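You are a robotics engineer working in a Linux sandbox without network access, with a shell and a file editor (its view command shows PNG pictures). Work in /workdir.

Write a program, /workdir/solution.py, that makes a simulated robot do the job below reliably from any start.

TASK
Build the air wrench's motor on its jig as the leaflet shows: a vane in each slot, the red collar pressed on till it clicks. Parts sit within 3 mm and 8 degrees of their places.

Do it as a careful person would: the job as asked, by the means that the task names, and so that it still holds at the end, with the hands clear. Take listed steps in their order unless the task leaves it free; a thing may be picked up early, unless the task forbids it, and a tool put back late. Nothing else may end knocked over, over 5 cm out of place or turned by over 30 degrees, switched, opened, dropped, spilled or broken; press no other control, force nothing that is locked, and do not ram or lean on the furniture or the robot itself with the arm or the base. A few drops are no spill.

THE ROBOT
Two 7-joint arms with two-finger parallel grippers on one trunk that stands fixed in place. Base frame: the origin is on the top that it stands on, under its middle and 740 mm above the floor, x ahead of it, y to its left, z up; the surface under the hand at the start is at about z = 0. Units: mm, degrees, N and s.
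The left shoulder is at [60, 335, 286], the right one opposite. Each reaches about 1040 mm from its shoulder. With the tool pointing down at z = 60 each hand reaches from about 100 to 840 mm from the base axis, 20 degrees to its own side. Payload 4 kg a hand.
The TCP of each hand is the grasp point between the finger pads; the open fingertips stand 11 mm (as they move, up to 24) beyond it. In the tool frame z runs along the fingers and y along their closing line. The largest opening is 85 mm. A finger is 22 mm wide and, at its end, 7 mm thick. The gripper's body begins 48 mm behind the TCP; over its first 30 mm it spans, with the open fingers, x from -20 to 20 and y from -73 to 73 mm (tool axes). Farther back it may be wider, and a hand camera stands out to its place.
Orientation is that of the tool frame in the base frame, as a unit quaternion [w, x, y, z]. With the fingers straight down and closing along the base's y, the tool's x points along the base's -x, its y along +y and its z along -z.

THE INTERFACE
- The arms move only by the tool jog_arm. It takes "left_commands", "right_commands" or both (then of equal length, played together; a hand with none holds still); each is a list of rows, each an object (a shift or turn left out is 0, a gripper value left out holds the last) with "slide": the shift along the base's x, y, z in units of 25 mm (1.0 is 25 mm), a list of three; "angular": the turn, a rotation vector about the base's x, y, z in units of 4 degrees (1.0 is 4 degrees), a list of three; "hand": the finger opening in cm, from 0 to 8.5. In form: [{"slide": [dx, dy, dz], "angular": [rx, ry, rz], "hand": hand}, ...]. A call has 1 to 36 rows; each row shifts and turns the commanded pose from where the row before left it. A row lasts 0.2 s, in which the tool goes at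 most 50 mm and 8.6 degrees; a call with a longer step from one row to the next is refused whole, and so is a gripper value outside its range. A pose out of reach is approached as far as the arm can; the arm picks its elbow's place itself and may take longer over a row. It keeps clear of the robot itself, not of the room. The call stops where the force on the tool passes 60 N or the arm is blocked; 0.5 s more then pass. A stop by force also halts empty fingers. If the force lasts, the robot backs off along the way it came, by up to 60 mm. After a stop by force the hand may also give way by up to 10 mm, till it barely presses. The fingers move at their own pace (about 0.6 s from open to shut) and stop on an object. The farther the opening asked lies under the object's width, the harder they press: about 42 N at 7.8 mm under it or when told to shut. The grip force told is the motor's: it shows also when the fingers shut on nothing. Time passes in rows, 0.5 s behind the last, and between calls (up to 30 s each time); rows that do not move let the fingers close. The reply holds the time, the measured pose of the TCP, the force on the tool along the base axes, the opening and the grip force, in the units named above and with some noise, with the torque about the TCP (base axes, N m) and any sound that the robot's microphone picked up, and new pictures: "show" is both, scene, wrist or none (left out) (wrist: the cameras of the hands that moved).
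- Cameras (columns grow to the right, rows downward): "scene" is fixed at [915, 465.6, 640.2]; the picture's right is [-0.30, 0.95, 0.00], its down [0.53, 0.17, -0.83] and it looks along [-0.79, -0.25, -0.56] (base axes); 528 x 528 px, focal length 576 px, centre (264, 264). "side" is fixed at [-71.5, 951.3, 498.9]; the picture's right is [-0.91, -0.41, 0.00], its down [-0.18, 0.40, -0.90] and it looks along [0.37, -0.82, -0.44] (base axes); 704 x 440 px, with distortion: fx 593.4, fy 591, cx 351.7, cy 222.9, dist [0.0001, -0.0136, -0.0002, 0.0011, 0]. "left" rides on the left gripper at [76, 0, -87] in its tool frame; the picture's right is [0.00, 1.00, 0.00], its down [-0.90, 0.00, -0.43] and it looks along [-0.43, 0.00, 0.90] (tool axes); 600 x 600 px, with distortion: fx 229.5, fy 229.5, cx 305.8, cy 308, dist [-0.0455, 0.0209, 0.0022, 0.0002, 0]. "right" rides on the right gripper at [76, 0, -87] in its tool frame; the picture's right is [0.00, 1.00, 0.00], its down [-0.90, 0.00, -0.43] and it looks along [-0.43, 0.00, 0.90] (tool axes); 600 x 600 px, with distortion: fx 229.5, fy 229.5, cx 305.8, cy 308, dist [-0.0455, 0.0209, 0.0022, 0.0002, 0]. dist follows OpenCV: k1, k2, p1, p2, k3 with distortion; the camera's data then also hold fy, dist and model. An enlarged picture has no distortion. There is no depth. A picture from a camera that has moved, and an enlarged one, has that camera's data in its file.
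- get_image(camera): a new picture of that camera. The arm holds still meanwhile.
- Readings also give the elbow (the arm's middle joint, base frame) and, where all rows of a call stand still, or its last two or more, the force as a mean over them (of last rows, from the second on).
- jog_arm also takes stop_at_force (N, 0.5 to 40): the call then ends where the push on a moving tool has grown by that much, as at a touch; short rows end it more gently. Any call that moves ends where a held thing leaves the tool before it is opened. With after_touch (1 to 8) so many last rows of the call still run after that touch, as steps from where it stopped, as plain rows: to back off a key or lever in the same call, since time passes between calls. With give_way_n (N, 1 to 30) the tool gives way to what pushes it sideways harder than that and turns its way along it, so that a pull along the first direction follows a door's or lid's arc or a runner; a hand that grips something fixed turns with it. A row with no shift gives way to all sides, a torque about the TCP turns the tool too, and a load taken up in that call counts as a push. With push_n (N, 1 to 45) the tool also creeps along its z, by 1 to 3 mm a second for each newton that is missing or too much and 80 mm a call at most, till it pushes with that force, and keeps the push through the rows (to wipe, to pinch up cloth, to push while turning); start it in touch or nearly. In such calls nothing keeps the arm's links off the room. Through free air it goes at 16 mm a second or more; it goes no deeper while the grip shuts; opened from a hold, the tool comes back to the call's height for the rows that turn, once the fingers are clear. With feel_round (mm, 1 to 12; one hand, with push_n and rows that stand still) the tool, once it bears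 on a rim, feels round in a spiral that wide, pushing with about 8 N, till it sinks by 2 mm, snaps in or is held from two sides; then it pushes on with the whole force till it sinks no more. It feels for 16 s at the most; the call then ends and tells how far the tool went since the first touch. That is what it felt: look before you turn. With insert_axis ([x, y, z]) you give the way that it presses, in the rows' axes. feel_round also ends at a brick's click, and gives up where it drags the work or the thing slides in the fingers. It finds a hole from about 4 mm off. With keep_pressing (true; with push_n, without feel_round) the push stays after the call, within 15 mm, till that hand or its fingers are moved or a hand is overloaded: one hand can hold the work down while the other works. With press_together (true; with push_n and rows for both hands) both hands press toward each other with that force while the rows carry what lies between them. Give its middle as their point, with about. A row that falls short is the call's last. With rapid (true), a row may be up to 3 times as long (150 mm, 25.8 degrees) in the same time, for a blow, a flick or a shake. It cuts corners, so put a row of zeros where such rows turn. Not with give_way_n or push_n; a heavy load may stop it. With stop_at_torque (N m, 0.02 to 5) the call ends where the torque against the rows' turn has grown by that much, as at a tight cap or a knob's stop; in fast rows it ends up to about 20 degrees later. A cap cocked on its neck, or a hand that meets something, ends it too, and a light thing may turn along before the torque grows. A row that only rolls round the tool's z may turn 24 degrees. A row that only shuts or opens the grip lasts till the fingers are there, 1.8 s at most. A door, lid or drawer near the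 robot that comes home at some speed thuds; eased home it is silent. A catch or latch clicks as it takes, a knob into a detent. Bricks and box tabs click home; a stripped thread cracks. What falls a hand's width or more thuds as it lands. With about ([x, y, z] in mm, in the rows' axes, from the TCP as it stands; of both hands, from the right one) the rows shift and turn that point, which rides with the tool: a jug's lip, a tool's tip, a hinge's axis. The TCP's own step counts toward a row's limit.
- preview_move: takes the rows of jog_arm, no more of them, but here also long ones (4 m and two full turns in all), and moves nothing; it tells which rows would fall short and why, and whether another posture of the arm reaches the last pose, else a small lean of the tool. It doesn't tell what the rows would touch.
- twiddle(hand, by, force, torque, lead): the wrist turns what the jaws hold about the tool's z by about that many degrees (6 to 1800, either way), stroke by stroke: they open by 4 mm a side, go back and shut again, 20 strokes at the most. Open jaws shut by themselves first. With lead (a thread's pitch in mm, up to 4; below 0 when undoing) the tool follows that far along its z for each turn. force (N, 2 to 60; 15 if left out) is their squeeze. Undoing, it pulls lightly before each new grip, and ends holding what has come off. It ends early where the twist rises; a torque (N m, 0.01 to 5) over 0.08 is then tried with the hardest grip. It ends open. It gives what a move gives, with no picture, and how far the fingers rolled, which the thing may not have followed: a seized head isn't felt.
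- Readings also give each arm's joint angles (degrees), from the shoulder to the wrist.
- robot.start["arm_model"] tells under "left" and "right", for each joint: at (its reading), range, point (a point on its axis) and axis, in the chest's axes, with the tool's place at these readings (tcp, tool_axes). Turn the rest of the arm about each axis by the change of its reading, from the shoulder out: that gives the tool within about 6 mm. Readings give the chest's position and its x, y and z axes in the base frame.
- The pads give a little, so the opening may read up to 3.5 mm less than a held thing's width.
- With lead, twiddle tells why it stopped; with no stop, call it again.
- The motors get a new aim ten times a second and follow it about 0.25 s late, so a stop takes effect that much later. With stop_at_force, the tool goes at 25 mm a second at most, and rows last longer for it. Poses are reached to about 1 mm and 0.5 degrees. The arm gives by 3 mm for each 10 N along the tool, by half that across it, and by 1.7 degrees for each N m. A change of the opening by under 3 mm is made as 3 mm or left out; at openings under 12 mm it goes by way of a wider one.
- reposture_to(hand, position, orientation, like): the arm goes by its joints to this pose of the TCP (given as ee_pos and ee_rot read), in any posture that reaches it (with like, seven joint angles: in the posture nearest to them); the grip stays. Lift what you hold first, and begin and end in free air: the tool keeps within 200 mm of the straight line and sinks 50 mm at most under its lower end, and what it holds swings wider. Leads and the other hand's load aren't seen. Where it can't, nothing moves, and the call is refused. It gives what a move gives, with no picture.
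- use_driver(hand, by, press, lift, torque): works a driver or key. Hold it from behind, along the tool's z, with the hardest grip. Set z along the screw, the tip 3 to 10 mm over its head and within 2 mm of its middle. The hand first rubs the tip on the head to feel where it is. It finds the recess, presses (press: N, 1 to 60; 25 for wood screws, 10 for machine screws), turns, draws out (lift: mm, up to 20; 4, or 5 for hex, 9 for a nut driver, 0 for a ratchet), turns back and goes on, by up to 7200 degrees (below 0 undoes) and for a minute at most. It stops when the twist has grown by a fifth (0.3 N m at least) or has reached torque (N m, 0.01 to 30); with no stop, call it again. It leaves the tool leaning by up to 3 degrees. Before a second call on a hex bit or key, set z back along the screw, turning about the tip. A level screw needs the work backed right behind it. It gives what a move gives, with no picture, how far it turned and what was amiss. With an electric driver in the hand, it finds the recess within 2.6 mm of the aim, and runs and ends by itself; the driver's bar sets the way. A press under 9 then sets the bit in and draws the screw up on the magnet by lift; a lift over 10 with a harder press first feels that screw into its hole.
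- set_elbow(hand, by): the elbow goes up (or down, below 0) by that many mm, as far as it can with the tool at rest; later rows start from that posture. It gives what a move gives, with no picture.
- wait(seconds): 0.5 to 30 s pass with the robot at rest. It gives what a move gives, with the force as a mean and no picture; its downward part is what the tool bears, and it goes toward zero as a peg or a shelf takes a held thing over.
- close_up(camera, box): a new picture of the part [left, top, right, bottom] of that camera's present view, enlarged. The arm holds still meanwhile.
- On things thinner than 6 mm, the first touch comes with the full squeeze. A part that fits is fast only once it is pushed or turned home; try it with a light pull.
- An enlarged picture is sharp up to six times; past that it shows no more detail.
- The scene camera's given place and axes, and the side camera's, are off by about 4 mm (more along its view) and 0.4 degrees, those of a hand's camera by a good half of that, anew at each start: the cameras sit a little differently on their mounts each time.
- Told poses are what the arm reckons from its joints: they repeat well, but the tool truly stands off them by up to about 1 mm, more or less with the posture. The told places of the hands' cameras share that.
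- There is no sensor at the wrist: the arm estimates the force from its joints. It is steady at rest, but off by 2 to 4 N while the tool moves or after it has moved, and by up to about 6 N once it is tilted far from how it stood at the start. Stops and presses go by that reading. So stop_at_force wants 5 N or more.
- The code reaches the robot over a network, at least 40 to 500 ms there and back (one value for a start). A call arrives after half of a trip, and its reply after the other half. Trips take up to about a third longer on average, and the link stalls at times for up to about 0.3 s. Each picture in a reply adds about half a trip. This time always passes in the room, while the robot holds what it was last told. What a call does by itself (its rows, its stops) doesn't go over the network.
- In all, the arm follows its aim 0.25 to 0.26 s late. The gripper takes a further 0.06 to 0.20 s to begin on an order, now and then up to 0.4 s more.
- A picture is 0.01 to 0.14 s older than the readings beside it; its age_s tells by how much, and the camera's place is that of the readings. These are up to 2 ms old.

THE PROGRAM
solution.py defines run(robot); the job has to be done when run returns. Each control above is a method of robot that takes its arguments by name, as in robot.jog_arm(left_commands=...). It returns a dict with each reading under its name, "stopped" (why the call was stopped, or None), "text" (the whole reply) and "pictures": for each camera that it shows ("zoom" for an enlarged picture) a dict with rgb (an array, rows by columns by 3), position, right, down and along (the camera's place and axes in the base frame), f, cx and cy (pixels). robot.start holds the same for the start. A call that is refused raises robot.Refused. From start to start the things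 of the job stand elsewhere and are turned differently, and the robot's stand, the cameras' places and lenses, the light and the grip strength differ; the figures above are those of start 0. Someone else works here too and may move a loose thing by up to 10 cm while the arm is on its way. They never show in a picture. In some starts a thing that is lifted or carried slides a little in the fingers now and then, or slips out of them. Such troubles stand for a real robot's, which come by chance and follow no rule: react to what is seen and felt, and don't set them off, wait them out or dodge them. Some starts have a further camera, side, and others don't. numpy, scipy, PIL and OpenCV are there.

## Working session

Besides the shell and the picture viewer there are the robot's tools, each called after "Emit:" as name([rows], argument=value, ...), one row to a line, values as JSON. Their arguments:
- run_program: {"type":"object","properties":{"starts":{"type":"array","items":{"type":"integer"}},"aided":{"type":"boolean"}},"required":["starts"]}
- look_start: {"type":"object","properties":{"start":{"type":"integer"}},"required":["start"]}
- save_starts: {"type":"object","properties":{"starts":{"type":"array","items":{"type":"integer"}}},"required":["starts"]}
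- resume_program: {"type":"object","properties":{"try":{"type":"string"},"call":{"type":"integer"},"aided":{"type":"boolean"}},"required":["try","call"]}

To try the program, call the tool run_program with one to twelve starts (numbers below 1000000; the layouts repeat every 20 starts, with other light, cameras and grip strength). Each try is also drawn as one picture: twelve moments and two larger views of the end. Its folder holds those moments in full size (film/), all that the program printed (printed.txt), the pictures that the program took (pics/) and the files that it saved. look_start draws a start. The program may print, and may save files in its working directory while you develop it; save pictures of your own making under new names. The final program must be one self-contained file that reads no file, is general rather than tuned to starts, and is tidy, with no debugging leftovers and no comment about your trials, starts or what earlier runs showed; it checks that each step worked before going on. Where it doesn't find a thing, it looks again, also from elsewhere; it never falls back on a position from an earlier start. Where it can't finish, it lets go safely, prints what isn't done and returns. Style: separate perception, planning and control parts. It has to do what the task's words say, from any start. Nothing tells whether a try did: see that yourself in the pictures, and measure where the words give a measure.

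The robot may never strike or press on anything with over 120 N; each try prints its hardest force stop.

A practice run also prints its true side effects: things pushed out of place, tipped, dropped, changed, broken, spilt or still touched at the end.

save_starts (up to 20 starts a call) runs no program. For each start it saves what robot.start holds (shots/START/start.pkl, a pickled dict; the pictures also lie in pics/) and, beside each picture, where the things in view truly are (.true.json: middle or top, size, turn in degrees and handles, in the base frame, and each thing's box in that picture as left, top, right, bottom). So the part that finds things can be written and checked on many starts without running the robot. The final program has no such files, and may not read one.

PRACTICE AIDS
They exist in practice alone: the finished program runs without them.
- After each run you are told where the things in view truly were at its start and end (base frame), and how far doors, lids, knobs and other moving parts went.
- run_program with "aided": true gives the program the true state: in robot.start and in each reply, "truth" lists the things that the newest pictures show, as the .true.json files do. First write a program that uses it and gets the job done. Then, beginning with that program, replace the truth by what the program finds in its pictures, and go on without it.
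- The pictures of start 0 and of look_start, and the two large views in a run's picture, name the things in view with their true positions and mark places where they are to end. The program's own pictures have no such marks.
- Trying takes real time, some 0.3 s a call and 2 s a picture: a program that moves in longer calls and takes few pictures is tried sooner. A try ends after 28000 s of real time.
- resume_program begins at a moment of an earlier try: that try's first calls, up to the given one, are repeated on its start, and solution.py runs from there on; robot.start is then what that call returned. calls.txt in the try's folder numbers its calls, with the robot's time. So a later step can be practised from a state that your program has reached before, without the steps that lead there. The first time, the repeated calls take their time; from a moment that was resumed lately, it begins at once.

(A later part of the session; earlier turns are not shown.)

```bash
cd /workdir && cat src/31_plans.py
```

```text
# ======================================================================================
# Planning: reach, grasps and routes
# ======================================================================================

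TRAVEL_HEIGHT = 128.0    # all that stands on the bench is lower, but for the leaflet
HOVER = 14.0             # from a part's top to the fingertips, for the last look at it
APPROACH_GAPS = (14.0, 6.0)    # how much wider than a part the fingers come down around it
RELEASE_GAP = 9.0
VANE_LEAN = 2.5
VANE_CREEP = 0.022    # mm for each degree that the rotor turns


def pointing_down(position, yaw, lean=0.0):
    """A tool pose; the camera is on the side opposite to yaw, and leaning lowers it."""
    return upright(position, yaw) @ turn(y=180 - lean)


def raised(pose, by):
    return shift(z=by) @ pose


def wrist_of(tool):
    return tool[:3, 3] - WRIST_BEHIND * tool[:3, 2]


class Reach:
    """What one arm can reach with its elbow up."""
    UPPER_ARM, FOREARM = 420.8, 314.4
    NEAREST, FARTHEST = 254.0, 722.0    # from the shoulder to the wrist

    def __init__(self, shoulder):
        self.shoulder = np.asarray(shoulder, float)
        # The arm keeps this far from the trunk's pole and from the other arm's base.
        self.columns = ((np.zeros(2), 105.0), (self.shoulder[:2] * [1, -1], 140.0))

    def azimuth(self, tool):
        return bearing_of(wrist_of(tool) - self.shoulder)

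    def roll(self, tool):
        """The tool's turn against the arm; the last joint can't take it through 0."""
        return (heading(tool) - self.azimuth(tool)) % 360

    def _slopes(self, tool):
        """How steeply the upper arm and the forearm rise, in radians."""
        to_wrist = wrist_of(tool) - self.shoulder
        span, upper, fore = length(to_wrist), self.UPPER_ARM, self.FOREARM
        cosines = np.array([upper ** 2 + span ** 2 - fore ** 2, fore ** 2 + span ** 2 - upper ** 2]) / [upper, fore]
        return np.arcsin(to_wrist[2] / span) + np.arccos(np.clip(cosines / (2 * span), -1, 1)) * [1, -1]

    def elbow_height(self, tool):
        return self.shoulder[2] + self.UPPER_ARM * np.sin(self._slopes(tool)[0])

    def joints(self, tool):
        """About the joint angles of the plain posture for this pose."""
        upper, fore = np.degrees(self._slopes(tool))
        sense = -np.sign(self.shoulder[1])
        return [sense * self.azimuth(tool), 90 - upper, 0, upper - fore, 0, 90 + fore, sense * (self.roll(tool) - 180)]

    def strain(self, tool):
        """How awkward the pose is: 0 at ease, infinite out of reach."""
        to_wrist = wrist_of(tool) - self.shoulder
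        span, roll, azimuth = length(to_wrist), abs(self.roll(tool) - 180), bearing_of(to_wrist)
        lean = 180 - tilt_of(tool)
        if not self.NEAREST < span < self.FARTHEST or roll > 158 or abs(azimuth) > 140 or length(to_wrist[:2]) < 150 or lean > 72:
            return np.inf
        spare = np.inf
        for column, room in self.columns:
            offset = column - self.shoulder[:2]
            share = np.clip(offset @ to_wrist[:2] / (to_wrist[:2] @ to_wrist[:2]), 0, 1)
            spare = min(spare, length(offset - share * to_wrist[:2]) - room)
        slope = self._slopes(tool)[1]
        forearm = np.cos(slope) * direction(azimuth) + [0, 0, np.sin(slope)]
        flex = np.degrees(np.arccos(np.clip(forearm @ tool[:3, 2], -1, 1)))
        if flex > 110 or spare < 0:
            return np.inf
        excess = [(340 - span) / 55, (span - 620) / 70, (roll - 105) / 35, (abs(azimuth) - 85) / 35, (flex - 95) / 12,
                  (25 - spare) / 12, (lean - 35) / 15]
        return float(np.sum(np.maximum(excess, 0) ** 2))


@dataclass
class Grasp:
    pose: np.ndarray    # the part's pose; a reversible part has two
    held: np.ndarray    # its pose in the tool frame
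    width: float
    dislike: float = 0.0

    @cached_property
    def tool(self):
        return self.pose @ inverse(self.held)


def upright_grasps(kind, pose):
    for spin in range(0, 360, 180 if kind is VANE else 15):
        # With its hole on the closing line, a part can't swing in the fingers if it misses the dowel.
        swing = 5 * abs(direction(spin)[0]) if kind.period == 360 else 0.0
        for lean in (0, 10, -10, 20, -20, 30, -30):
            # A leaning hand takes a flat part with the low corners of its fingers.
            corner = 6.0 * np.sign(lean) if kind.flat else 0.0
            for offset in {VANE: (8.0, -8.0), BRONZE: (corner,) if lean else (4.0, -4.0)}.get(kind, (corner,)):
                height = kind.tips + FINGER_HALF_WIDTH * abs(np.sin(np.radians(lean)))
                tool = turn(z=spin) @ pointing_down([offset, 0, height], 0, lean) @ shift(z=-tip_reach(kind.width))
                yield Grasp(pose, inverse(tool), kind.width, swing + 4 * (lean != 0) + abs(lean) / 5 + (lean / 15) ** 2)


def fallen_grasps(kind, pose):
    """The fingers come down on either side of the part's axis. They lean along it, so that they
    can stand it up by leaning the other way. A slim part they may also turn as they shut."""
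    slim, level = kind in (DOWEL, VANE), abs(pose[2, 2]) > 0.995
    width = kind.width if kind is VANE and abs(pose[2, 1]) < abs(pose[2, 0]) else 2 * max(kind.bulk)[0]
    ways = (pose, kind.turned_over(pose))[:1 + kind.reversible]
    attitudes = [(0, lean) for lean in (0, 10, -10, 25, -25, 35, -35, 45, -45, 55, -55, -65)]
    attitudes += [(skew, lean) for skew in (22, -22) for lean in (0, 12, -12, -25) if slim]
    for way, share, (skew, lean) in product(ways, (0.8, 0.65, 0.5, 0.92) if slim else (0.5,), attitudes):
        point = moved(way, [0, 0, share * kind.height])
        way = shift(*point) @ turn(z=skew) @ shift(*-point) @ way
        deepest = min(5.0 if slim or kind.flat else 9.0, point[2] - 0.8)
        for spin, sink in product(range(0, 360, 30 if level else 180), {deepest, min(deepest, 1.6), min(deepest, 0.7)}):
            # The pads' lowest corner goes below the axis.
            corner = pointing_down(point - [0, 0, sink], bearing_of(way[:3, 2]) + spin, lean)
            tool = corner @ shift(x=-FINGER_HALF_WIDTH * np.sign(lean), z=-tip_reach(width))
            yield Grasp(way, inverse(tool) @ way, width, deepest - sink + abs(skew) / 3 + 40 * (share - 0.72) ** 2 + 3 * (share > 0.9))
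    if kind in (VANE, CYLINDER) and abs(tilt_of(pose) - 90) < 20:
        # Where there is no room beside the part, its ends will do to move it.
        x, y, z = kind.middle(pose)
        tips = [x, y, max(z - 9, part_shape(kind).at(pose).bottom + 0.8)]
        for spin, aside in product((90, 270), (0, 9, -9, 12, -12)):
            tool = pointing_down(tips, bearing_of(pose[:3, 2]) + spin) @ shift(x=aside, z=-tip_reach(kind.height))
            yield Grasp(pose, inverse(tool) @ pose, kind.height, 3 + (aside / 7) ** 2)


def hover_over(kind, grasp, opening):
    """The tool pose straight above the grasp from which the part is last looked at."""
    top = part_shape(kind).at(grasp.pose).points[:, 2].max()
    return raised(grasp.tool, top + HOVER - hand_shape(opening).at(grasp.tool).bottom)


def crowding(tool, openings, things, least=1.2):
    """How tight it is for the hand: 0 in the open, infinite with less than the least gap."""
    hands = [hand_shape(opening).at(tool) for opening in openings]
    if min(hand.bottom for hand in hands) < min(least, 0.5) or WRIST_SHAPE.at(tool).bottom < 6:
        return np.inf
    gaps = np.min([hand.gaps(things) for hand in hands], axis=0)
    return np.inf if gaps.min() < least else float(np.sum(4 * np.exp(-gaps[gaps < 20] / 4)))


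def effort(reach, tool):
    """The strain of the pose and of the way up from it."""
    return max(reach.strain(tool), reach.strain(raised(tool, 70)))


def seat_goals(bench, part):
    """The poses in which a part may be let go into the motor, with how little they are liked."""
    kind = part.kind
    # The fingers can't follow a vane into its slot or the bearing into its recess; beside the
    # dowel they have to stay higher still. These parts slide down the rest of the way.
    lifts = {VANE: (6.8, 8, 9.3, 12, 15.5, 20.5, 25, 27.5, 30, 32), BEARING: (6.4, 8, 10)}.get(kind, (0.0, 2.5))
    return [((2 if kind is VANE else 5) * (lift - lifts[0]), raised(bench.seat(part) @ turn(z=spin), lift))
            for lift in lifts for spin in np.arange(0, 360, kind.period or 15)]


def free_spots(bench, part, reaches, count=3):
    """Places on the bench with room around them, with how little they are liked."""
    things, spots, chosen = bench.things(without=part), [], []
    for x in range(-160, 161, 40):
        for y in range(-280, 281, 40):
            spot = bench.jig @ shift(x, y)
            room = post(35, 0, 60).at(spot).gaps(things, far=60).min()
            ease = min(reach.strain(pointing_down([*origin(spot)[:2], 40], reach.azimuth(spot) + 180)) for reach in reaches.values())
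            if room > 20 and ease < 1:
                spots.append(((60 - room) / 8 + np.hypot(x, y) / 200 + apart(spot, part.pose) / 200 + 3 * ease, spot))
    for dislike, spot in sorted(spots, key=lambda each: each[0]):
        if len(chosen) < count and all(apart(spot, other) > 70 for _, other in chosen):
            chosen.append((dislike, spot))
    return chosen


def resting_goals(kind, pose, closing, spots):
    """Poses in which a part may be put down to be taken anew, with how little they are liked.

    The part is turned about the closing line of the fingers: best till it is upright, else till it will tip
    upright by itself, else onto its side, else not at all. An upright one is turned as it will be built in.
    """
    axis, tilt = pose[:3, 2], tilt_of(pose)
    signed = np.degrees(np.arctan2(np.cross([0, 0, 1], axis) @ closing, axis[2]))
    tipping = [end for end in (20, 45, 68) if end < max(tilt - 15, 50)] if kind.flat else [15] * (kind is CYLINDER)
    ends = [(0.0, 0.0)] * (kind is not DOWEL) + [(8 + end / 6, end * sense) for end in tipping for sense in (1, -1)]
    if tilt > (120 if kind.flat else 3) or kind is DOWEL:
        ends += [(28.0, 90.0), (28.0, -90.0)]
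    if tilt > 120 and kind.period == 360:
        ends += [(50.0, 180.0)]
    for dislike, end in ends if abs(axis @ closing) < 0.7 else [(25.0, signed)]:
        turned = turn(*((end - signed) * closing)) @ pose
        turned = upright([0, 0, 0], -heading(turned)) @ shift(*-kind.middle(turned)) @ turned
        turned = raised(turned, -part_shape(kind).at(turned).bottom)
        for spot_dislike, spot in spots:
            for spin in range(-180, 180, 30):
                askew = abs(spin) / 15 if kind.period == 360 and tilt < 3 else 0.0
                yield dislike + spot_dislike + askew, spot @ turn(z=spin) @ turned


@dataclass
class Transfer:
    """One way to take a part and bring it to a goal."""
    cost: float
    side: str
    grasp: Grasp
    opening: float      # of the fingers as they come down
    goal: np.ndarray    # the part's pose where it is let go

    @property
    def place(self):
        return self.goal @ inverse(self.grasp.held)


class Planner:
    """Finds the best way to take a part and to let it go again."""

    def __init__(self, bench, part, reaches, busy_side, shunned):
        """shunned lists the tool poses that have proved bad, each with its arm's side."""
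        self.bench, self.part, self.reaches, self.busy_side, self.shunned = bench, part, reaches, busy_side, shunned
        self.things, self._crowdings = bench.things(without=part), {}

    def _effort(self, side, tool):
        if any(side == other and apart(tool, bad) < 40 and angle_between(tool, bad) < 22 for other, bad in self.shunned):
            return np.inf
        return effort(self.reaches[side], tool)

    def _crowding(self, tool, openings, least):
        key = (np.round(tool, 1) + 0.0).tobytes(), openings, least
        if key not in self._crowdings:
            self._crowdings[key] = crowding(tool, openings, self.things, least)
        return self._crowdings[key]

    def _blindness(self, tool, goal):
        """How badly the camera sees what the part has to meet: best from high up, and a slot from outside."""
        kind, lowered = self.part.kind, np.degrees(np.arcsin(np.clip(-tool[2, 0], 0, 1)))
        behind = kind is VANE and tool[:2, 0] @ (origin(goal) - origin(self.bench.jig))[:2] < 0
        return np.inf if lowered > 18 and kind is not DOWEL else lowered / 4 + 3 * behind

    def _starts(self):
        """Transfers without a goal: the ways to take the part, best first."""
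        part, starts = self.part, []
        for grasp in (fallen_grasps if part.fallen else upright_grasps)(part.kind, part.pose):
            costs = {side: self._effort(side, grasp.tool) + grasp.dislike + 2.0 * (side != self.busy_side) for side in self.reaches}
            for gap in APPROACH_GAPS if min(costs.values()) < np.inf else ():
                tight = self._crowding(grasp.tool, (grasp.width, grasp.width + gap), 0.3 if part.fallen else 1.2)
                if tight < np.inf:
                    starts += [Transfer(cost + tight + APPROACH_GAPS[0] - gap, side, grasp, grasp.width + gap, None)
                               for side, cost in costs.items() if cost < np.inf]
                    break
        return sorted(starts, key=lambda start: start.cost)

    def _best(self, starts, goals_for, in_hand, sighted=False):
        """The best transfer that begins in one of these ways, or None."""
        best, bound = None, np.inf
        for start in starts:
            reach, grasp = self.reaches[start.side], start.grasp
            for dislike, goal in sorted(goals_for(grasp), key=lambda each: each[0]) if start.cost < bound else ():
                if start.cost + dislike >= bound:
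                    break
                place = goal @ inverse(grasp.held)
                cost = (start.cost + dislike + self._effort(start.side, place) + (self._blindness(place, goal) if sighted else 0)
                        + abs(reach.roll(place) - reach.roll(grasp.tool)) / (60 if in_hand else 200))
                if cost < bound:
                    cost += self._crowding(place, (grasp.width, grasp.width + RELEASE_GAP), -0.5 if in_hand else 1.2)
                if cost < bound:
                    best, bound = Transfer(cost, start.side, grasp, start.opening, goal), cost
        return best

    def _to_motor(self, starts, in_hand):
        goals = seat_goals(self.bench, self.part)
        return self._best(starts, lambda grasp: goals, in_hand, sighted=True)

    def _to_bench(self, starts, in_hand):
        spots = free_spots(self.bench, self.part, self.reaches)
        return self._best(starts, lambda grasp: resting_goals(self.part.kind, grasp.pose, grasp.tool[:3, 1], spots), in_hand)

    def from_bench(self):
        """The best way to take the part; if possible it leads straight into the motor."""
        starts = self._starts()
        direct = not self.part.fallen or self.part.kind is DOWEL    # the dowel can't be stood up on the bench
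        return (self._to_motor(starts, False) if direct else None) or self._to_bench(starts, False)

    def from_hand(self, grasp, to_motor):
        """The best way on for a part that is in the fingers of the busy arm."""
        starts = [Transfer(0.0, self.busy_side, grasp, grasp.width, None)]
        return self._to_motor(starts, True) if to_motor else self._to_bench(starts, True)

    def shove(self):
        """The best push of a fallen part into the open with shut fingers: the arm's side and two tool poses, or None."""
        part, found = self.part, []
        shape, middle = part_shape(part.kind).at(part.pose), part.kind.middle(part.pose)
        tightest = min(shape.gaps(self.things).min(), 0.0) - 1.5
        for spin, far, aside, flank in product(range(0, 360, 45), (30, 70, 110), (0, 10, -10), (90, -90)):
            bearing = bearing_of(part.pose[:3, 2]) + spin
            way = direction(bearing)
            behind = middle + (((shape.points - middle) @ way).min() - 16) * way
            start = pointing_down([*behind[:2], shape.bottom + 1 + tip_reach(0)], bearing + flank) @ shift(x=aside)
            steps = [shift(*(each * way)) for each in np.linspace(0, far, far // 15 + 1)]
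            tight = max(self._crowding(step @ start, (0,), 0.3) for step in steps)
            if tight < np.inf and all(shape.at(step).gaps(self.things).min() > tightest for step in steps):
                room = np.minimum(joined(self.things).distances(shape.at(steps[-1]).points), 20).mean()
                found += [(tight / 2 + far / 25 - room + max(self._effort(side, start), effort(reach, steps[-1] @ start)),
                           side, start, steps[-1] @ start) for side, reach in self.reaches.items()]
        best = min(found, key=lambda each: each[0], default=(np.inf,))
        return best[1:] if best[0] < np.inf else None


# What each kind of part has to meet on its way in.
MARKS = {DOWEL: ("jig",), BRONZE: ("jig", DOWEL), ROTOR: ("plate",), CYLINDER: ("plate", ROTOR, DOWEL), VANE: (ROTOR,),
         ALLOY: ("shaft", DOWEL), BEARING: ("shaft",), COLLAR: ("shaft",)}


def lookouts(bench, reach, kind, goal, held):
    """Tool poses from which the camera sees, past the part in the fingers, what it has to meet; the best first."""
    built = max([JIG_RIM] + [part.kind.top for part in bench.parts if part.built])
    above, body = raised(goal, built + 9 - goal[2, 3]) @ inverse(held), hand_shape(kind.width) + part_shape(kind).at(held)

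    def cost(tool):
        hidden = max(outline_of(mark).hidden(moved(tool, CAMERA_PLACE), bench.mark(mark)[1], [body.at(tool)]).mean() for mark in MARKS[kind])
        tight = body.at(tool).gaps(bench.surroundings()).min() < 3
        return reach.strain(tool) + 60 * max(0.0, hidden - 0.6) + 100 * tight

    backs = np.array([1.0, 1.25, 0.7, 0.3]) * (62 if kind.width > 40 else 40)
    tools = [shift(*(back * direction(heading(above) + aside))) @ above for aside in (0, 40, -40) for back in backs]
    return [tools[number] for number in np.argsort([cost(tool) + np.sqrt(2 * number) for number, tool in enumerate(tools)])]


def gates(bench, part, goal, marks):
    """The narrow places on the way in, each as the pose in which the part's underside passes it.

    marks holds the poses of what the part has to meet, as they were just measured.
    """
    def at(pose, z, yaw=heading(goal)):
        return upright([*origin(pose)[:2], z], yaw)

    def over_dowel(yaw):
        return at(marks[DOWEL], DOWEL.top, yaw) @ shift(x=-PIN_OFFSET)

    kind = part.kind
    shoulder = ROTOR.seat + ROTOR_SHOULDER
    if kind is DOWEL:
        return [at(marks["jig"] @ shift(x=PIN_OFFSET), JIG_FLOOR)]
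    if kind is BRONZE:
        return [over_dowel(heading(goal)), at(marks["jig"], JIG_RIM)]
    if kind is ROTOR:
        return [at(marks["plate"], BRONZE.top)]
    if kind is CYLINDER:
        # The bore is off centre: on the dowel's side it only just clears the rotor.
        return [over_dowel(heading(goal)), at(marks[ROTOR], shoulder) @ shift(x=0.7), at(marks["plate"], BRONZE.top)]
    if kind is VANE:
        wanted = heading(bench.jig) + part.angle
        slot = wrapped(heading(marks[ROTOR]) - wanted, ROTOR.period)
        room, lean = (0.0, 0.0) if abs(part.angle) < 60 else (0.3, VANE_LEAN)
        # Once it is in, the vane takes the rotor round to where the leaflet has it. Where the bore leaves room,
        # it leans out a little: when it lands it then rocks against the slot's bottom, not away from it.
        return [at(marks[ROTOR], z, wanted + off) @ shift(x=VANE_RADIUS + room) @ turn(y=out) @ turn(z=heading(goal) - wanted)
                for off, z, out in ((slot, shoulder, 0.0), (0.0, shoulder - 14, lean))]
    if kind is ALLOY:
        # Once it is on, the plate sets the dowel upright.
        yaw = bearing_of(origin(marks[DOWEL]) - origin(marks["shaft"]))
        between = blend(at(marks["shaft"], DOWEL.top, yaw), over_dowel(yaw), 0.5)
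        return [at(blend(at(marks["shaft"], 0, yaw), between, 0.5), ROTOR.top, yaw), between, at(marks["shaft"], ALLOY.seat + 2)]
    return [at(marks["shaft"], ROTOR.top)]


def bedding_turn(vanes):
    """The turn of the rotor that leaves the vanes well enough in; vanes tells for each slot angle how far one stands out.

    The bore pushes them in on the dowel's side, but elsewhere they work outward as the rotor turns.
    """
    def standing_out(angle, out, by):
        course = [out]
        for turned in range(5, abs(by) + 1, 5):
            room = 0.5 - BORE_OFFSET * (1 - direction(angle + np.sign(by) * turned)[0])
            course.append(min(course[-1] + 5 * VANE_CREEP, room))
        return course[-1] if max(course) < 5.8 or not by else np.inf    # any farther, and it would leave its slot

    def cost(by):
        worst = max(standing_out(angle, out, by) for angle, out in vanes.items())
        return max(worst, 2.2) + 0.3 * bool(by) + 0.002 * abs(by)

    return min(range(-180, 181, ROTOR.period), key=cost)


def mouth_of(kind):
    """The height at which a push fit's underside meets its hole or its shaft."""
    return JIG_FLOOR if kind is DOWEL else ROTOR.top


def pressing_pose(bench, part, opening, reach, present):
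    """The tool pose whose fingertips rest on the part's top once it is home, turned little from the present one."""
    top, dowel = origin(bench.seat(part) @ shift(z=part.kind.height)), part_shape(DOWEL).at(bench.seat(bench.part(DOWEL)))

    def cost(tool):
        tight = 0.0 if part.kind is DOWEL else crowding(tool, (opening,), [dowel])
        return effort(reach, tool) + tight + abs(reach.roll(tool) - reach.roll(present)) / 100

    return min((pointing_down(top + [0, 0, tip_reach(opening)], heading(present) + spin) for spin in range(0, 360, 15)), key=cost)


def viewpoints(target, height, reaches, things, yaws=range(0, 360, 30)):
    """Tool poses at this height whose camera looks steeply down at the target, as (cost, side, pose), best first."""
    found = []
    for yaw in yaws:
        for ahead in (30, 30 + 0.3 * height, 30 - 0.3 * height):
            tool = pointing_down([*target[:2], height], yaw) @ shift(x=-ahead)
            if hand_shape(85).at(tool).gaps(things, far=40).min() > 30:
                found += [(reach.strain(tool) + abs(ahead - 30) / 40 + abs(reach.roll(tool) - 180) / 500, side, tool)
                          for side, reach in reaches.items()]
    return sorted((each for each in found if each[0] < np.inf), key=lambda each: each[0])


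def vantage(target, azimuth, reach, things, roll):
    """A tool pose whose camera looks down at the target at a slant, from this side. None if there is none.

    Of the possible ones it is the nearest to the given roll.
    """
    eye = (target + 125 * direction(azimuth))[:2]
    tools = [pointing_down([*eye, 150], azimuth + yaw) @ shift(x=-CAMERA_BEHIND) for yaw in range(60, 301, 30)]
    costs = [reach.strain(tool) + abs(reach.roll(tool) - roll) / 60 for tool in tools]
    return next((tools[k] for k in np.argsort(costs) if costs[k] < np.inf and hand_shape(85).at(tools[k]).gaps(things).min() > 12), None)


def blend(start, goal, share, sweep=0.0):
    """The pose a share of the way to the goal; sweep is the turn about the vertical on that way."""
    rest = rotation_vector(turn(z=-sweep) @ goal @ inverse(start))
    pose = turn(z=share * sweep) @ turn(*(share * rest)) @ start
    pose[:3, 3] = origin(start) + share * (origin(goal) - origin(start))
    return pose


def straight(start, goal, step, sweep=0.0):
    """Poses on the straight way to the goal, at most step apart."""
    count = int(np.ceil(max(apart(start, goal) / step, max(abs(sweep), angle_between(start, goal)) / 8.0, 1) - 1e-6))
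    return [blend(start, goal, (k + 1) / count, sweep) for k in range(count)]


def route(reach, start, roll, goal, body, things, loaded):
    """A free way for the tool as two lists of poses: up and across, then down. None if there is none.

    roll is the tool's present turn against the arm, and body the shape of the hand with its load.
    """
    step = 20.0 if loaded else 35.0

    def level(tool, height):
        return raised(tool, max(0.0, height - body.at(tool).bottom))

    def roomier(tool):
        """The pose a little to the side that is farthest from all things."""
        aside = [tool] + [shift(*(60 * direction(angle))) @ tool for angle in range(0, 360, 45)]
        return max(aside, key=lambda each: body.at(each).gaps(things, far=60).min() - min(reach.strain(each), 99))

    def across(first, second, bow):
        """The wrist swings round the shoulder, the more so the greater the bow."""
        swing = reach.azimuth(second) - reach.azimuth(first)
        radii = [length((wrist_of(tool) - reach.shoulder)[:2]) for tool in (first, second)]
        count = int(max(apart(first, second), np.radians(abs(swing)) * max(radii)) / step) + 1
        sweep = swing + reach.roll(second) - roll - wrapped(reach.roll(first) - reach.roll(start))
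        count = max(count, len(straight(first, second, step, sweep)))
        poses = []
        for share in np.arange(1, count + 1) / count:
            tool = blend(first, second, share, sweep)
            to_wrist = wrist_of(tool) - reach.shoulder
            bowed = (1 - bow) * length(to_wrist[:2]) + bow * np.interp(share, (0, 1), radii)
            needed = np.sqrt(max((reach.NEAREST + 8) ** 2 - to_wrist[2] ** 2, 150.0 ** 2))
            out = max(bowed, min(needed, *radii)) * direction(reach.azimuth(first) + share * swing)
            poses.append(shift(*(out - to_wrist)[:2]) @ tool)
        return poses

    def ways(up, over):
        bows = (1.0, 0.5, 0.0, -0.7)
        yield from ([up] + across(up, over, bow) for bow in bows)
        first, second = roomier(up), roomier(over)
        yield from ([up] + straight(up, first, step) + across(first, second, bow) + straight(second, over, step) for bow in bows)

    def gap(tool):
        return body.at(tool).gaps(things).min()

    def lowest(tool):
        """How low the tool can go from here and still pass well above what is below."""
        while body.at(tool).bottom > 33 and reach.strain(raised(tool, -8)) < np.inf and gap(raised(tool, -8)) > 13:
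            tool = raised(tool, -8)
        return tool[2, 3]

    def low(poses):
        """The same way, taken low so that a load can't fall far."""
        heights = [lowest(tool) for tool in poses]
        heights[0], heights[-1] = max(heights[0], start[2, 3]), max(heights[-1], goal[2, 3])
        return [raised(tool, max(heights[max(k - 1, 0):k + 2]) - tool[2, 3]) for k, tool in enumerate(poses)]

    for height in TRAVEL_HEIGHT + np.array([0, 60, 130, 310]):
        up, over = level(start, height), level(goal, height)
        least = max(0.0, min(12.0, gap(up) - 0.5, gap(over) - 0.5))
        for poses in ways(up, over):
            if all(gap(tool) >= least for tool in poses):
                poses = low(poses) if loaded else poses
                rise = straight(start, poses[0], step) + poses[:1] if apart(start, poses[0]) > 1 else []
                return rise + poses[1:], straight(poses[-1], goal, step) if apart(poses[-1], goal) > 1 else []
    return None
```

```bash
cd /workdir && sed -n '1,152p' src/10_head.py | sed -n '/class Kind/,$p'; cat src/24_fallen.py; cat dev/fallen_test.py
```

```text
class Kind:
    name: str
    height: float
    width: float     # between the fingers
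    tips: float      # height of the fingertips on the part when it is held
    seat: float      # height of its underside in the built motor
    period: float    # the turn about its axis after which it looks the same; 0 if round
    bulk: tuple      # cylinders that contain it: radius, bottom, top
    colour: str
    chamfer: float = 0.5
    pressed: bool = False      # whether it is a push fit
    reversible: bool = True    # whether it is the same either way up

    @property
    def top(self):
        """The height of its top in the built motor."""
        return self.seat + self.height

    @property
    def flat(self):
        return self.height < 20

    def middle(self, pose):
        return moved(pose, [0, 0, self.height / 2])

    def turned_over(self, pose):
        return pose @ shift(z=self.height) @ turn(x=180)


DOWEL = Kind("dowel", 92, 5, 72, 14.0, 0, ((2.5, 0, 92),), "steel", 1.0, pressed=True)
BRONZE = Kind("bronze end plate", 15, 58, 5.2, 30.0, 360, ((29, 0, 12), (16, 0, 15)), "bronze", reversible=False)
ROTOR = Kind("rotor", 80, 12, 61, 33.0, 60, ((6, 0, 80), (16.5, ROTOR_STUB, ROTOR_SHOULDER)), "steel", 1.0, reversible=False)
CYLINDER = Kind("cylinder", 47, 58, 25, 42.0, 360, ((29, 0, 47),), "dull", reversible=False)
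VANE = Kind("vane", 43, 3, 36, 45.0, 180, ((4.75, 0, 43),), "orange")
ALLOY = Kind("alloy end plate", 12, 58, 2.8, 89.0, 360, ((29, 0, 12),), "steel", reversible=False)
BEARING = Kind("bearing", 8, 28, 2.8, 93.0, 0, ((14, 0, 8),), "steel", pressed=True)
COLLAR = Kind("collar", 9, 22, 2.8, 101.0, 0, ((11, 0, 9),), "red", pressed=True)


# ======================================================================================
# Perception: parts that have fallen, and may lie or lean anyhow
# ======================================================================================

class Evidence:
    """What a picture says for and against a part being there, given the scenery that is known.

    The scenery is a list of shapes, each with the colour that it shows.
    """

    def __init__(self, view, kind, scenery, cells=150):
        self.view, self.kind, self.stride = view, kind, len(view.rgb) / cells
        eye, ticks = origin(view.pose), (np.arange(cells) + 0.5) * self.stride
        rays = view.rays(np.stack(np.meshgrid(ticks, ticks), axis=-1).reshape(-1, 2))
        ranges = np.array([shape.ranges(eye, rays) for shape, _ in scenery] + [eye[2] / np.maximum(-rays[:, 2], 0.05)])
        behind = np.array([colour for _, colour in scenery] + ["mat"])[ranges.argmin(axis=0)].reshape(cells, cells)
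        self.ranges = ranges.min(axis=0).reshape(cells, cells).astype(np.float32)
        self.hits = eye + self.ranges[..., None] * rays.reshape(cells, cells, 3)

        def shown(colour):
            return cv2.resize(view.colours[colour], (cells, cells), interpolation=cv2.INTER_AREA)

        self.expected = np.max([cv2.dilate(np.float32(behind == colour), np.ones((5, 5))) * shown(colour)
                                for colour in np.unique(behind)], axis=0)
        like = shown(kind.colour)
        self.votes = np.maximum(like - self.expected, 0) - (1 - like)    # from -1 (against) to 1 (for)

    def suspects(self):
        """The places of blobs that nothing known accounts for and that could be the part, likeliest first."""
        count, labels = cv2.connectedComponents(cv2.morphologyEx(np.uint8(self.votes > 0.2), cv2.MORPH_CLOSE, np.ones((3, 3))))
        depths = (self.hits - origin(self.view.pose)) @ self.view.pose[:3, 2]
        areas = (self.stride / self.view.focal[0]) ** 2 * depths ** 3 / self.ranges
        found = []
        for blob in (labels == label for label in range(1, count)):
            size = areas[blob].sum() / outside_of(self.kind)[2]
            if 0.12 < size < 4 and np.median(self.ranges[blob]) < 1.47 * self.view.pose[2, 3]:
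                inner, outer = (cv2.dilate(np.uint8(blob), np.ones((span, span))) for span in (5, 9))
                if self.expected[outer > inner].mean() > 0.7:
                    found.append((abs(np.log(size)), np.median(self.hits[blob], axis=0)))
        return [place for _, place in sorted(found, key=lambda each: each[0])]

    def votes_at(self, points, blur):
        """The votes for these points, spread over blur mm, and whether the camera sees the points."""
        sigma = blur * self.view.pixels_per_mm(points.reshape(-1, 3)[0]) / self.stride
        pixels, votes = self.view.project(points), cv2.dilate(self.votes, np.ones((2 * int(0.7 * sigma) + 1,) * 2))
        layers = View.sample(np.dstack([cv2.GaussianBlur(votes, (0, 0), sigma), self.ranges]), pixels / self.stride)
        seen = np.linalg.norm(points - origin(self.view.pose), axis=-1) < layers[..., 1] + 3
        return layers[..., 0], seen & self.view.shows(pixels)

    def weigh(self, spots, normals, blur):
        """For each way that the part might lie: the votes within its silhouette, and how much of that is seen."""
        toward = origin(self.view.pose) - spots.mean(axis=1)
        facing = np.maximum(np.einsum("npk,nk->np", normals, toward / np.linalg.norm(toward, axis=1, keepdims=True)), 0)
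        votes, seen = self.votes_at(spots, blur)
        return (facing * seen * votes).mean(axis=1), (facing * seen).mean(axis=1)

    def overflow(self, pose):
        """The share of a band around the part's silhouette that looks like the part, too."""
        size, silhouettes = np.ones(2) * 3 * self.view.pixels_per_mm(origin(pose)) / self.stride, np.zeros(self.votes.shape, np.uint8)
        for outline in part_shape(self.kind).at(pose).outlines:
            cv2.fillConvexPoly(silhouettes, cv2.convexHull(np.int32(self.view.project(outline) / self.stride)), 1)
        inner, outer = (cv2.dilate(silhouettes, np.ones(np.int32(span * size) | 1)) for span in (1.3, 3.3))
        return float(np.mean(self.votes[outer > inner] > 0.2)) if inner.any() else 0.0


@lru_cache(maxsize=None)
def outside_of(kind, count=300):
    """Spots all over a part's outside (from its middle), the normals there, and the mean area of its silhouette."""
    shape = part_shape(kind)
    low, high = shape.points.min(axis=0), shape.points.max(axis=0)
    spots = np.random.default_rng(0).uniform(low, high, (40000, 3))
    skin = (abs(shape.distances(spots) + 0.25) < 0.25) & (np.hypot(spots[:, 0], spots[:, 1]) >= SHAFT_RADIUS * kind.flat)
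    spots = spots[skin][np.argsort(spots[skin, 2])][np.linspace(0, skin.sum() - 1, count).astype(int)]
    normals = np.stack([shape.distances(spots + 0.01 * axis) - shape.distances(spots) for axis in np.eye(3)], axis=1) / 0.01
    return spots - [0, 0, kind.height / 2], normals, skin.mean() * np.prod(high - low) / 0.5 / 4


def breed(evidence, kind, middles, turns, patience, rng):
    """The best pose that can be bred from these, with its votes and with how much of it is seen.

    The best poses of each round are shaken, ever more gently, to give the next. So that none wins by
    hiding, being seen counts for itself at first, and the longer the greater the patience.
    """
    spots, normals, _ = outside_of(kind)
    size, count = np.linalg.norm(spots, axis=1).max(), 900
    for shake in np.geomspace(5.0, 0.25, 16):
        matrices = turns.as_matrix().transpose(0, 2, 1)
        offsets = spots @ matrices
        middles[:, 2] = np.maximum(middles[:, 2], 0.2 - offsets[..., 2].min(axis=1))
        weighed = [each.weigh(offsets + middles[:, None], normals @ matrices, max(0.5, shake / 2)) for each in evidence]
        votes, seen = np.sum(weighed, axis=0)
        best = np.argsort(-votes - min(0.9, patience * shake) * seen)[:40]
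        pose = screw([*middles[best[0]], *turns[best[0]].as_rotvec(degrees=True)]) @ shift(z=-kind.height / 2)
        parents = rng.choice(best, count)
        vigour = shake * rng.uniform(0.2, 1.0, (count, 1)) ** 2
        lengthwise = kind.height / 6 * rng.normal(size=(count, 1)) * (rng.random((count, 1)) < 0.15)    # an end may be hidden
        middles = middles[parents] + vigour * rng.normal(size=(count, 3)) + lengthwise * matrices[parents, 2]
        spin = vigour * rng.normal(size=(count, 3)) / [size, size, max(kind.bulk)[0]] * 2
        flip = np.outer(rng.random(count) < 0.1 * (not kind.reversible), [np.pi, 0, 0])
        turns = turns[parents] * Rotation.from_rotvec(spin) * Rotation.from_rotvec(flip)
    return pose, votes[best[0]], seen[best[0]]


def find_fallen(evidence, kind, around):
    """The part's pose near this place that agrees best with all the evidence, and how well (0 to 1)."""
    rng, size, blur = np.random.default_rng(0), part_shape(kind).ball[1], np.sqrt(outside_of(kind)[2]) / 4
    cloud = around + rng.uniform(-1, 1, (60000, 3)) * [size + 20, size + 20, size + 45]
    cloud = cloud[cloud[:, 2] > 0]
    shares = [np.where(seen, (votes + 1) / 2, 0.1) for votes, seen in (each.votes_at(cloud, blur) for each in evidence)]
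    middles = cloud[rng.choice(np.argsort(-np.prod(shares, axis=0))[:60], 5000)]
    anyhow = rng.normal(size=(len(middles), 4))
    standing = anyhow * [0.03, 0.03, 1, 1]    # it may have dropped back into a hole
    pose, votes, seen = max((breed(evidence, kind, middles.copy(), Rotation.from_quat(turns), patience, rng)
                             for turns, patience in ((anyhow, 0.5), (standing, 0.12))), key=lambda each: each[1])
    return pose, votes / (seen + 0.03) - max(each.overflow(pose) for each in evidence)


def squared(kind, pose):
    """The pose turned about the part's axis till its y, or a vane's x if that is nearer, is level."""
    roll = -bearing_of([pose[2, 0], -pose[2, 1]])
    return pose @ turn(z=wrapped(roll, 90 if kind is VANE else 180))


def find_standing(views, kind, middle, solids):
    """The part's pose if its edges show, from several sides, that it stands level about this middle. Else None."""
    below = [outline for solid in solids for outline in solid.outlines
             if np.all((outline.min(axis=0) < middle)[:2] & (middle < outline.max(axis=0))[:2])]
    floor = min([0.0] + [outline[:, 2].max() for outline in below], key=lambda top: abs(top + kind.height / 2 - middle[2]))
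    found = [measure_level(view, kind, upright([*middle[:2], floor]), 10, solids) for view in views]
    poses = [pose for pose, fit in sorted(found, key=lambda each: (tilt_of(each[0]) > 90, -each[1])) if fit > GOOD_FIT]
    middles = np.array([kind.middle(pose) for pose in poses])
    if len(poses) < 2 or length(np.ptp(middles, axis=0)) > 3.5:
        return None
    return shift(*(middles.mean(axis=0) - middles[0])) @ poses[0]


def find_planted(views, hole):
    """The dowel's pose if it stands or leans in the hole with this mouth, else None.

    Its flanks mirror the mat, so its top has to be seen from two sides.
    """
    lines = []
    for view in views:
        pose, fit = measure(view, DOWEL, upright(hole - [0, 0, 8]), 18, (0,))
        if fit > GOOD_FIT and likeness(view, PATTERNS[DOWEL], pose) > 0.05:
            lines.append((origin(view.pose), view.rays(view.project(moved(pose, [[0, 0, DOWEL.height]])))[0]))
    for (first, ray), (second, other) in combinations(lines, 2):
        ranges = np.linalg.lstsq(np.column_stack([ray, -other]), second - first, rcond=None)[0]
        tops = np.array([first + ranges[0] * ray, second + ranges[1] * other])
        out = tops.mean(axis=0) - hole
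        if length(tops[0] - tops[1]) < 2 and 0 < DOWEL.height - length(out) < 19:
            return screw([*tops.mean(axis=0), *np.degrees(np.cross([0, 0, 1], out / length(out)))]) @ shift(z=-DOWEL.height)
    return None


def settled(kind, pose, views, solids):
    """Makes the most of a pose that silhouettes gave: which way up the part is, and what it rests on."""
    middle = kind.middle(pose)
    if tilt_of(pose) > 90 and kind is not ROTOR:
        pose = kind.turned_over(pose)
    lean = tilt_of(pose)
    if lean < 6:
        pose = upright(middle, heading(pose)) @ shift(z=-kind.height / 2)
    else:
        pose = squared(kind, pose)
        if abs(lean - 90) < 5:
            level = np.cross(pose[:3, 2], [0, 0, 1])
            pose = shift(*middle) @ turn(*((lean - 90) * level / length(level))) @ shift(*-middle) @ pose
    bottom = part_shape(kind).at(pose).bottom
    tops = [0.0] + [outline[:, 2].max() for solid, gap in zip(solids, part_shape(kind).at(pose).gaps(solids))
                    for outline in solid.outlines if gap < 2.5 and abs(wrapped(lean, 90)) < 6]
    tops += [POCKET_FLOOR] * int(lean < 6 and kind in (DOWEL, VANE))
    lift = min((top - bottom for top in tops), key=abs)
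    pose = raised(pose, lift * (abs(lift) < 2.8))
    if kind in (BRONZE, ALLOY):
        found, fit = max((measure(view, kind, pose, 4, any_turns(kind), solids) for view in views), key=lambda each: each[1])
        return found if fit > GOOD_FIT else kind.turned_over(pose)
    return pose
import sys; sys.path.insert(0,'/workdir/dev')
from tools import *
ims=[]
only=[int(x) for x in sys.argv[3:]]
for run,n,name,args,res,tr in fits(sys.argv[1],'find_fallen',sys.argv[2] if len(sys.argv)>2 else None):
    if only and n not in only: continue
    ev,kind,around=args; t0=time.time(); views=[e.view for e in ev]
    pose,fit=find_fallen(*args); solids=solids_at(run,n)
    st=None if kind in (DOWEL,VANE) or fit<.1 else find_standing(views,kind,kind.middle(pose),solids)
    p=settled(kind,pose,views,solids) if st is None else st
    T=[t for t in tr or [] if kind.name.split()[0] in t['name'] and not (kind is ROTOR and 'bearing' in t['name'])]
    t=min(T,key=lambda t:length(t['centre']-kind.middle(p))) if T else None
    print(run[4:],n,kind.name[:5],'fit %.2f (was %.2f)'%(fit,res[1]),'S' if st is not None else '-','raw tilt %.0f'%tilt_of(pose),'tilt %.1f dir %.0f'%(tilt_of(p),bearing_of(p[:3,2]) if st is None else heading(p)-90),'| true',t and ((t['centre']-kind.middle(p)).round(1).tolist(),t['tilt'],t['yaw']),'%.1fs'%(time.time()-t0))
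    for e in (ev+ev)[:3]:
        im=e.view.rgb[:,:,::-1].copy()
        for o in part_shape(kind).at(p).outlines: cv2.polylines(im,[cv2.convexHull(np.int32(e.view.project(o)*8))],True,(0,255,0) if fit>.4 or st is not None else (0,0,255),1,cv2.LINE_AA,3)
        ims.append(im)
sheet(ims[-36:],3 if len(ims)<4 else 6 if len(ims)<19 else 9,500 if len(ims)<4 else 300 if len(ims)<19 else 200)
```

```bash
cd /workdir && cat src/41_scout.py
```

```text
# ======================================================================================
# Control: looking
# ======================================================================================

class Unfinished(Exception):
    """The job can't be taken any further."""


class Scout:
    """Takes the hands' cameras to where they see what the job needs to know."""

    def __init__(self, crew):
        self.crew, self.bench = crew, crew.bench
        self.inspected = []    # the kinds and places that the present search has looked into
        self.least_fit = 0.0   # how well it wants a fallen part to fit the pictures

    def survey(self):
        """Finds the jig and the leaflet, calibrates both cameras on the jig, and finds all the parts."""
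        self._get_bearings()
        for side, sense in (("left", 1), ("right", -1)):
            self._calibrate(self.crew.use(side))
            for y in (110, 330):
                self._scan_from(origin(self.bench.jig @ shift(y=sense * y)), [self._spot_upright], 290, (90, 270))
        self.search(origin(self.bench.jig))

    def search(self, around, fell=False):
        """Looks for all that is missing, first near the given place and then all over the bench.

        If that fails it looks once more, from other places and content with less.
        """
        for self.least_fit, xs, farthest in ((0.33, (-130, 110), 400), (0.22, (-220, 0, 200), 480)):
            self.inspected = []
            self._look_into_holes(around)
            if fell:
                self._scan_from(around, [self._spot_fallen])
            grid = [origin(self.bench.jig @ shift(x, y)) for x in xs for y in range(-farthest, farthest + 1, 160)]
            for place in [around] + sorted(grid, key=lambda place: length((place - around)[:2])):
                self._scan_from(place, [self._spot_upright, self._spot_fallen])
        if self._missing():
            raise Unfinished("can't find the " + ", ".join(getattr(thing, "name", thing) for thing in self._missing()))

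    def _missing(self):
        """The fixtures and kinds of parts that aren't found yet; the vanes and the dowel come with their fixtures."""
        fixtures = {name: kind for name, kind in (("rack", VANE), ("stand", DOWEL)) if name not in self.bench.fixtures}
        return [*fixtures] + [part.kind for part in self.bench.parts if part.pose is None and part.kind not in fixtures.values()]

    def _look(self, arm):
        """A wide picture, without the tall things that hide the bench."""
        view = arm.camera.wide()
        view.hide([outline for shape in self.crew.obstacles(arm) for outline in shape.outlines
                   if outline[:, 2].max() > TRAVEL_HEIGHT])
        return view

    def _recognise(self, arm, hunch):
        middle, radius = hunch.shape.ball
        return recognise(arm.camera.close(middle, 2 * radius + 35), hunch, [arm.shape().at(arm.pose)])

    def _get_bearings(self):
        """Finds the jig and the leaflet. Till then the hands stay high and only draw back."""
        arms, fixtures = list(self.crew.arms.values()), self.bench.fixtures
        views, starts = [arm.camera.latest for arm in arms], [arm.pose for arm in arms]
        for x, aside in ((310, 0), (250, 120), (250, -120)):
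            for arm, start in zip(arms, starts):
                arm.follow(straight(arm.aim, pointing_down([x, start[1, 3] + aside, 320], heading(start)), 35))
                views.append(self._look(arm))
            middle = np.mean([origin(start) for start in starts], axis=0)
            for hunch in hunches(Map(views, (x, middle[1]), (330, 500), 3.0), "jig", self.bench.robot):
                if "jig" not in fixtures:
                    pose = self._recognise(min(arms, key=lambda arm: apart(arm.pose, hunch.pose)), hunch)
                    fixtures.update({} if pose is None else {"jig": pose})
            if "jig" in fixtures:
                plan = Map(views, origin(self.bench.jig @ shift(x=100)), (420, 560), 4.0, unseen=0.5)
                score, pose = plan.find(PATTERNS["leaflet"], heading(self.bench.jig) + np.arange(-20, 21, 2))[0]
                note("leaflet", score, origin(pose @ shift(x=96.5)), heading(pose))
                if score > 0.1:
                    fixtures["leaflet"] = pose
                    return
        raise Unfinished("can't find the jig and the leaflet")

    def _calibrate(self, arm):
        views, jigs = [], []
        centre = origin(self.bench.jig)
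        azimuth = bearing_of(centre - arm.reach.shoulder)
        for roll in (60, 140, 220, 300)[::1 if arm.roll < 180 else -1]:
            tool = pointing_down([*centre[:2], 150], azimuth + roll) @ shift(x=-25)
            if not self._go(arm, tool):
                continue
            if not views:
                arm.camera.wide()
            view = arm.camera.close(centre + [0, 0, 20], 150)
            jig, fit = measure_jig(view, self.bench.jig, SMALL_TURNS)
            note("cal", origin(jig), heading(jig), fit)
            if fit > GOOD_FIT:
                views.append(view)
                jigs.append(jig)
        if len(views) < 2:
            raise Unfinished(f"can't calibrate the {arm.side} camera")
        arm.camera.correction, arm.camera.jig = calibrate(views, jigs)
        self.bench.fixtures["jig"] = arm.camera.jig
        note("CAL", arm.side, origin(arm.camera.correction), rotation_vector(arm.camera.correction), origin(self.bench.jig))

    def _go(self, arm, tool):
        """Travels to a pose that can be done without. Tells whether it got there."""
        try:
            if arm.reach.strain(tool) < np.inf:
                self.crew.travel(arm, tool)
                return True
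        except Setback as setback:
            print(setback)
        return False

    def _scan_from(self, place, spotters, height=210, yaws=range(0, 360, 30)):
        """If anything is missing, looks for it from above this place."""
        if not self._missing():
            return
        found = viewpoints(place, height, self.crew.reaches, self.bench.things(), heading(self.bench.jig) + np.array(yaws))
        for _, side, tool in sorted(found, key=lambda each: each[0] + 3 * (each[1] != self.crew.busy))[:3]:
            arm = self.crew.use(side)
            if self._go(arm, tool):
                if arm.opening < 80:
                    arm.grip(85)
                view = self._look(arm)
                for spot in spotters:
                    spot(arm, view)
                return

    def _spot_upright(self, arm, view):
        plan = Map([view], origin(view.pose), np.full(2, 0.8 * view.pose[2, 3]))
        found = [hunch for thing in set(self._missing()) - {DOWEL, VANE}
                 for hunch in hunches(plan, thing, self.bench.things(), heading(self.bench.jig))]
        note("hunches", [(getattr(h.thing, "name", h.thing)[:5], round(h.score, 2), *origin(h.pose)[:2].round().tolist()) for h in sorted(found, key=lambda hunch: -hunch.score) if h.score > 0.02])
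        for hunch in sorted(found, key=lambda hunch: -hunch.score):
            if hunch.score > 0.06 and hunch.thing in self._missing() and hunch.shape.gaps(self.bench.things()).min() > -6:
                pose = self._recognise(arm, hunch)
                if pose is not None:
                    self.bench.enter(hunch.thing, pose)

    def _look_into_holes(self, around):
        """A dowel that was lost above the jig or its stand may still be in the hole there."""
        for name, mouth in (("jig", [PIN_OFFSET, 0, JIG_FLOOR]), ("stand", [0, STAND_POCKET, STAND_TOP])):
            hole = moved(self.bench.fixtures[name], mouth) if DOWEL in self._missing() else None
            if hole is not None and length((hole - around)[:2]) < 30:
                arm = self.crew.use(self.crew.busy)
                pose = find_planted([arm.camera.close(hole + [0, 0, 84], 55) for _ in self._around(arm, hole)], hole)
                note("planted", None if pose is None else (origin(pose), tilt_of(pose), true_offset(DOWEL, pose, np.eye(4))))
                if pose is not None:
                    self.bench.enter(DOWEL, pose)

    def _evidence(self, view, kind):
        hands = [(arm.shape().at(arm.pose), "any") for arm in self.crew.arms.values()]
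        return Evidence(view, kind, self.bench.scenery() + hands, cells=300 if view.lens is not None else 150)

    def _spot_fallen(self, arm, view):
        if any(thing in FIXTURE_SHAPES for thing in self._missing()):
            return
        suspects = [(kind, place) for kind in dict.fromkeys(self._missing()) for place in self._evidence(view, kind).suspects()[:3]]
        note("suspects", [(kind.name[:5], place.round().tolist()) for kind, place in suspects])
        for kind, place in suspects:
            if kind in self._missing() and not any(kind is other and length(place - seen) < 20 for other, seen in self.inspected):
                self.inspected.append((kind, place))
                pose = self._inspect(arm, kind, place)
                if pose is not None:
                    self.bench.enter(kind, pose)

    def _inspect(self, arm, kind, place):
        """The pose of a part that lies at this place, from three sides; None if there is no such part."""
        evidence, girth = [], max(kind.bulk)[0]
        middle, size = place + [0, 0, 5 + girth / 2], 2 * part_shape(kind).ball[1] + girth + 60
        for azimuth in heading(arm.aim) + np.array([60, 180, 300, 0, 240, 120]):
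            tool = vantage(place, azimuth, arm.reach, self.crew.obstacles(arm), arm.roll) if len(evidence) < 3 else None
            if tool is not None and self._go(arm, tool):
                evidence.append(self._evidence(arm.camera.close(middle, size), kind))
        if len(evidence) < 2:
            return None
        views, solids = [each.view for each in evidence], self.bench.holders() + self.bench.motor()
        pose, fit = find_fallen(evidence, kind, place)
        standing = None if kind in (DOWEL, VANE) or fit < 0.1 else find_standing(views, kind, kind.middle(pose), solids)
        pose, fit = (settled(kind, pose, views, solids), fit) if standing is None else (standing, 1.0)
        note("inspect", kind.name, place, "->", kind.middle(pose), "axis", pose[:3, 2], "fit", fit, "true", true_offset(kind, pose, np.eye(4)))
        return pose if fit > self.least_fit else None

    def confirm(self, arm, part):
        """From just above an upright part, measures where exactly it is. None if it isn't there."""
        kind = part.kind
        view = arm.camera.close(origin(part.pose @ shift(z=kind.height)), 2 * max(kind.bulk)[0] + 30)
        pose, fit = measure_level(view, kind, part.pose, 6, [arm.shape().at(arm.pose)])
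        colours = likeness(view, PATTERNS[kind][:1], pose if tilt_of(pose) < 90 else kind.turned_over(pose))
        note("confirm", origin(pose), heading(pose), "was", origin(part.pose), heading(part.pose), "fit", fit, "colours", colours)
        return pose if fit > GOOD_FIT and colours > 0.02 else None

    def view_of_load(self, arm):
        middle, radius = part_shape(arm.load.kind).at(arm.held).ball
        return arm.camera.close(moved(arm.pose, middle), min(2 * radius + 25, 100))

    def check_hold(self, arm, earlier=()):
        """Measures how the part sits in the fingers now, and gives its pose. Earlier views help to tell it from its background."""
        kind, view = arm.load.kind, self.view_of_load(arm)
        view.takes += earlier
        held, fit = measure_held(view, kind, arm.pose, arm.held, arm.opening, self.bench.motor())
        note("hold", origin(held), "moved", origin(held) - origin(arm.held), rotation_vector(held @ inverse(arm.held)), "fit", fit, "true", true_offset(kind, arm.pose @ held, arm.pose), "tilt", tilt_of(arm.pose @ held))
        if fit < GOOD_FIT:
            raise Setback("can't see how it sits in the fingers")
        arm.held = held
        return arm.pose @ held

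    def _view_of_top(self, arm, thing, pose):
        edges = moved(pose, outline_of(thing).points)
        return arm.camera.close(edges.mean(axis=0), np.ptp(edges, axis=0).max() + 28)

    def sight(self, arm, mark):
        """From above the motor, measures the jig, the rotor's shaft or a part that is built in."""
        part, expected = self.bench.mark(mark)
        pose, fit = measure(self._view_of_top(arm, mark, expected), mark, expected, 6 if mark is DOWEL else 3,
                            any_turns(ROTOR) if mark is ROTOR else SMALL_TURNS,
                            [arm.shape().at(arm.pose), *self.bench.motor(without=part)])
        note("mark", getattr(mark, "name", mark), origin(inverse(expected) @ pose), heading(inverse(expected) @ pose), "fit", fit)
        if fit < GOOD_FIT or (mark is not DOWEL and apart(pose, expected) > 2.5):
            raise Setback(f"can't see the {getattr(mark, 'name', mark)} in its place")
        return pose

    def _around(self, arm, centre):
        """Takes the camera to one place above this point after another, beginning with where it is."""
        if length((origin(arm.pose) - centre)[:2]) < 90:
            yield
        for swing, ahead in ((60, 20), (-60, 20), (0, CAMERA_BEHIND)):
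            if self._go_over(arm, centre, swing, ahead):
                yield

    def _go_over(self, arm, centre, swing, ahead):
        yaw = bearing_of(centre - arm.reach.shoulder) + np.clip(arm.roll, 160, 200) + swing
        return self._go(arm, pointing_down([*centre[:2], 155], yaw) @ shift(x=-ahead))

    def check_seat(self, arm, part, fell):
        """The pose of a part that was let go or fell into the motor, or None if it isn't to be seen there."""
        kind, seat = part.kind, self.bench.seat(part)
        for _ in self._around(arm, origin(self.bench.jig)):
            if kind is VANE and fell and abs(origin(inverse(seat) @ arm.pose @ arm.camera.mount)[1]) < 25:
                continue    # from in line with it, an empty slot shows the bronze plate and looks full
            view = self._view_of_top(arm, kind, seat)
            pose, fit = measure_built(view, kind, seat, [arm.shape().at(arm.pose), *self.bench.motor(without=part)])
            colours = likeness(view, PATTERNS[kind][:1], pose)
            note("seat", origin(inverse(seat) @ pose), rotation_vector(inverse(seat) @ pose), "fit", fit, "colours", colours)
            if fit > GOOD_FIT and colours > (0.6 if kind is VANE else 0.02):
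                return pose
        return None

    def check_vanes(self, arm):
        """For the angle of each filled slot, how far the vane stands out of it, as seen from straight above."""
        if not any(self._go_over(arm, origin(self.bench.jig), swing, CAMERA_BEHIND) for swing in (0, 60, -60)):
            raise Setback("can't look down into the rotor")
        play = self.sight(arm, ROTOR) @ inverse(self.bench.seat(self.bench.part(ROTOR)))
        view, vanes = arm.camera.close(origin(self.bench.jig) + [0, 0, VANE.top], 70), {}
        for vane in (part for part in self.bench.parts if part.kind is VANE and part.inserted):
            seat = play @ self.bench.seat(vane)
            pose, fit = measure_built(view, VANE, seat, [arm.shape().at(arm.pose)])
            if fit < GOOD_FIT:
                raise Setback("can't see every vane in its slot")
            vanes[vane.angle] = (inverse(seat) @ pose)[0, 3]
        note("vanes", {angle: round(float(out), 1) for angle, out in vanes.items()}, "rotor", heading(play))
        return vanes
```

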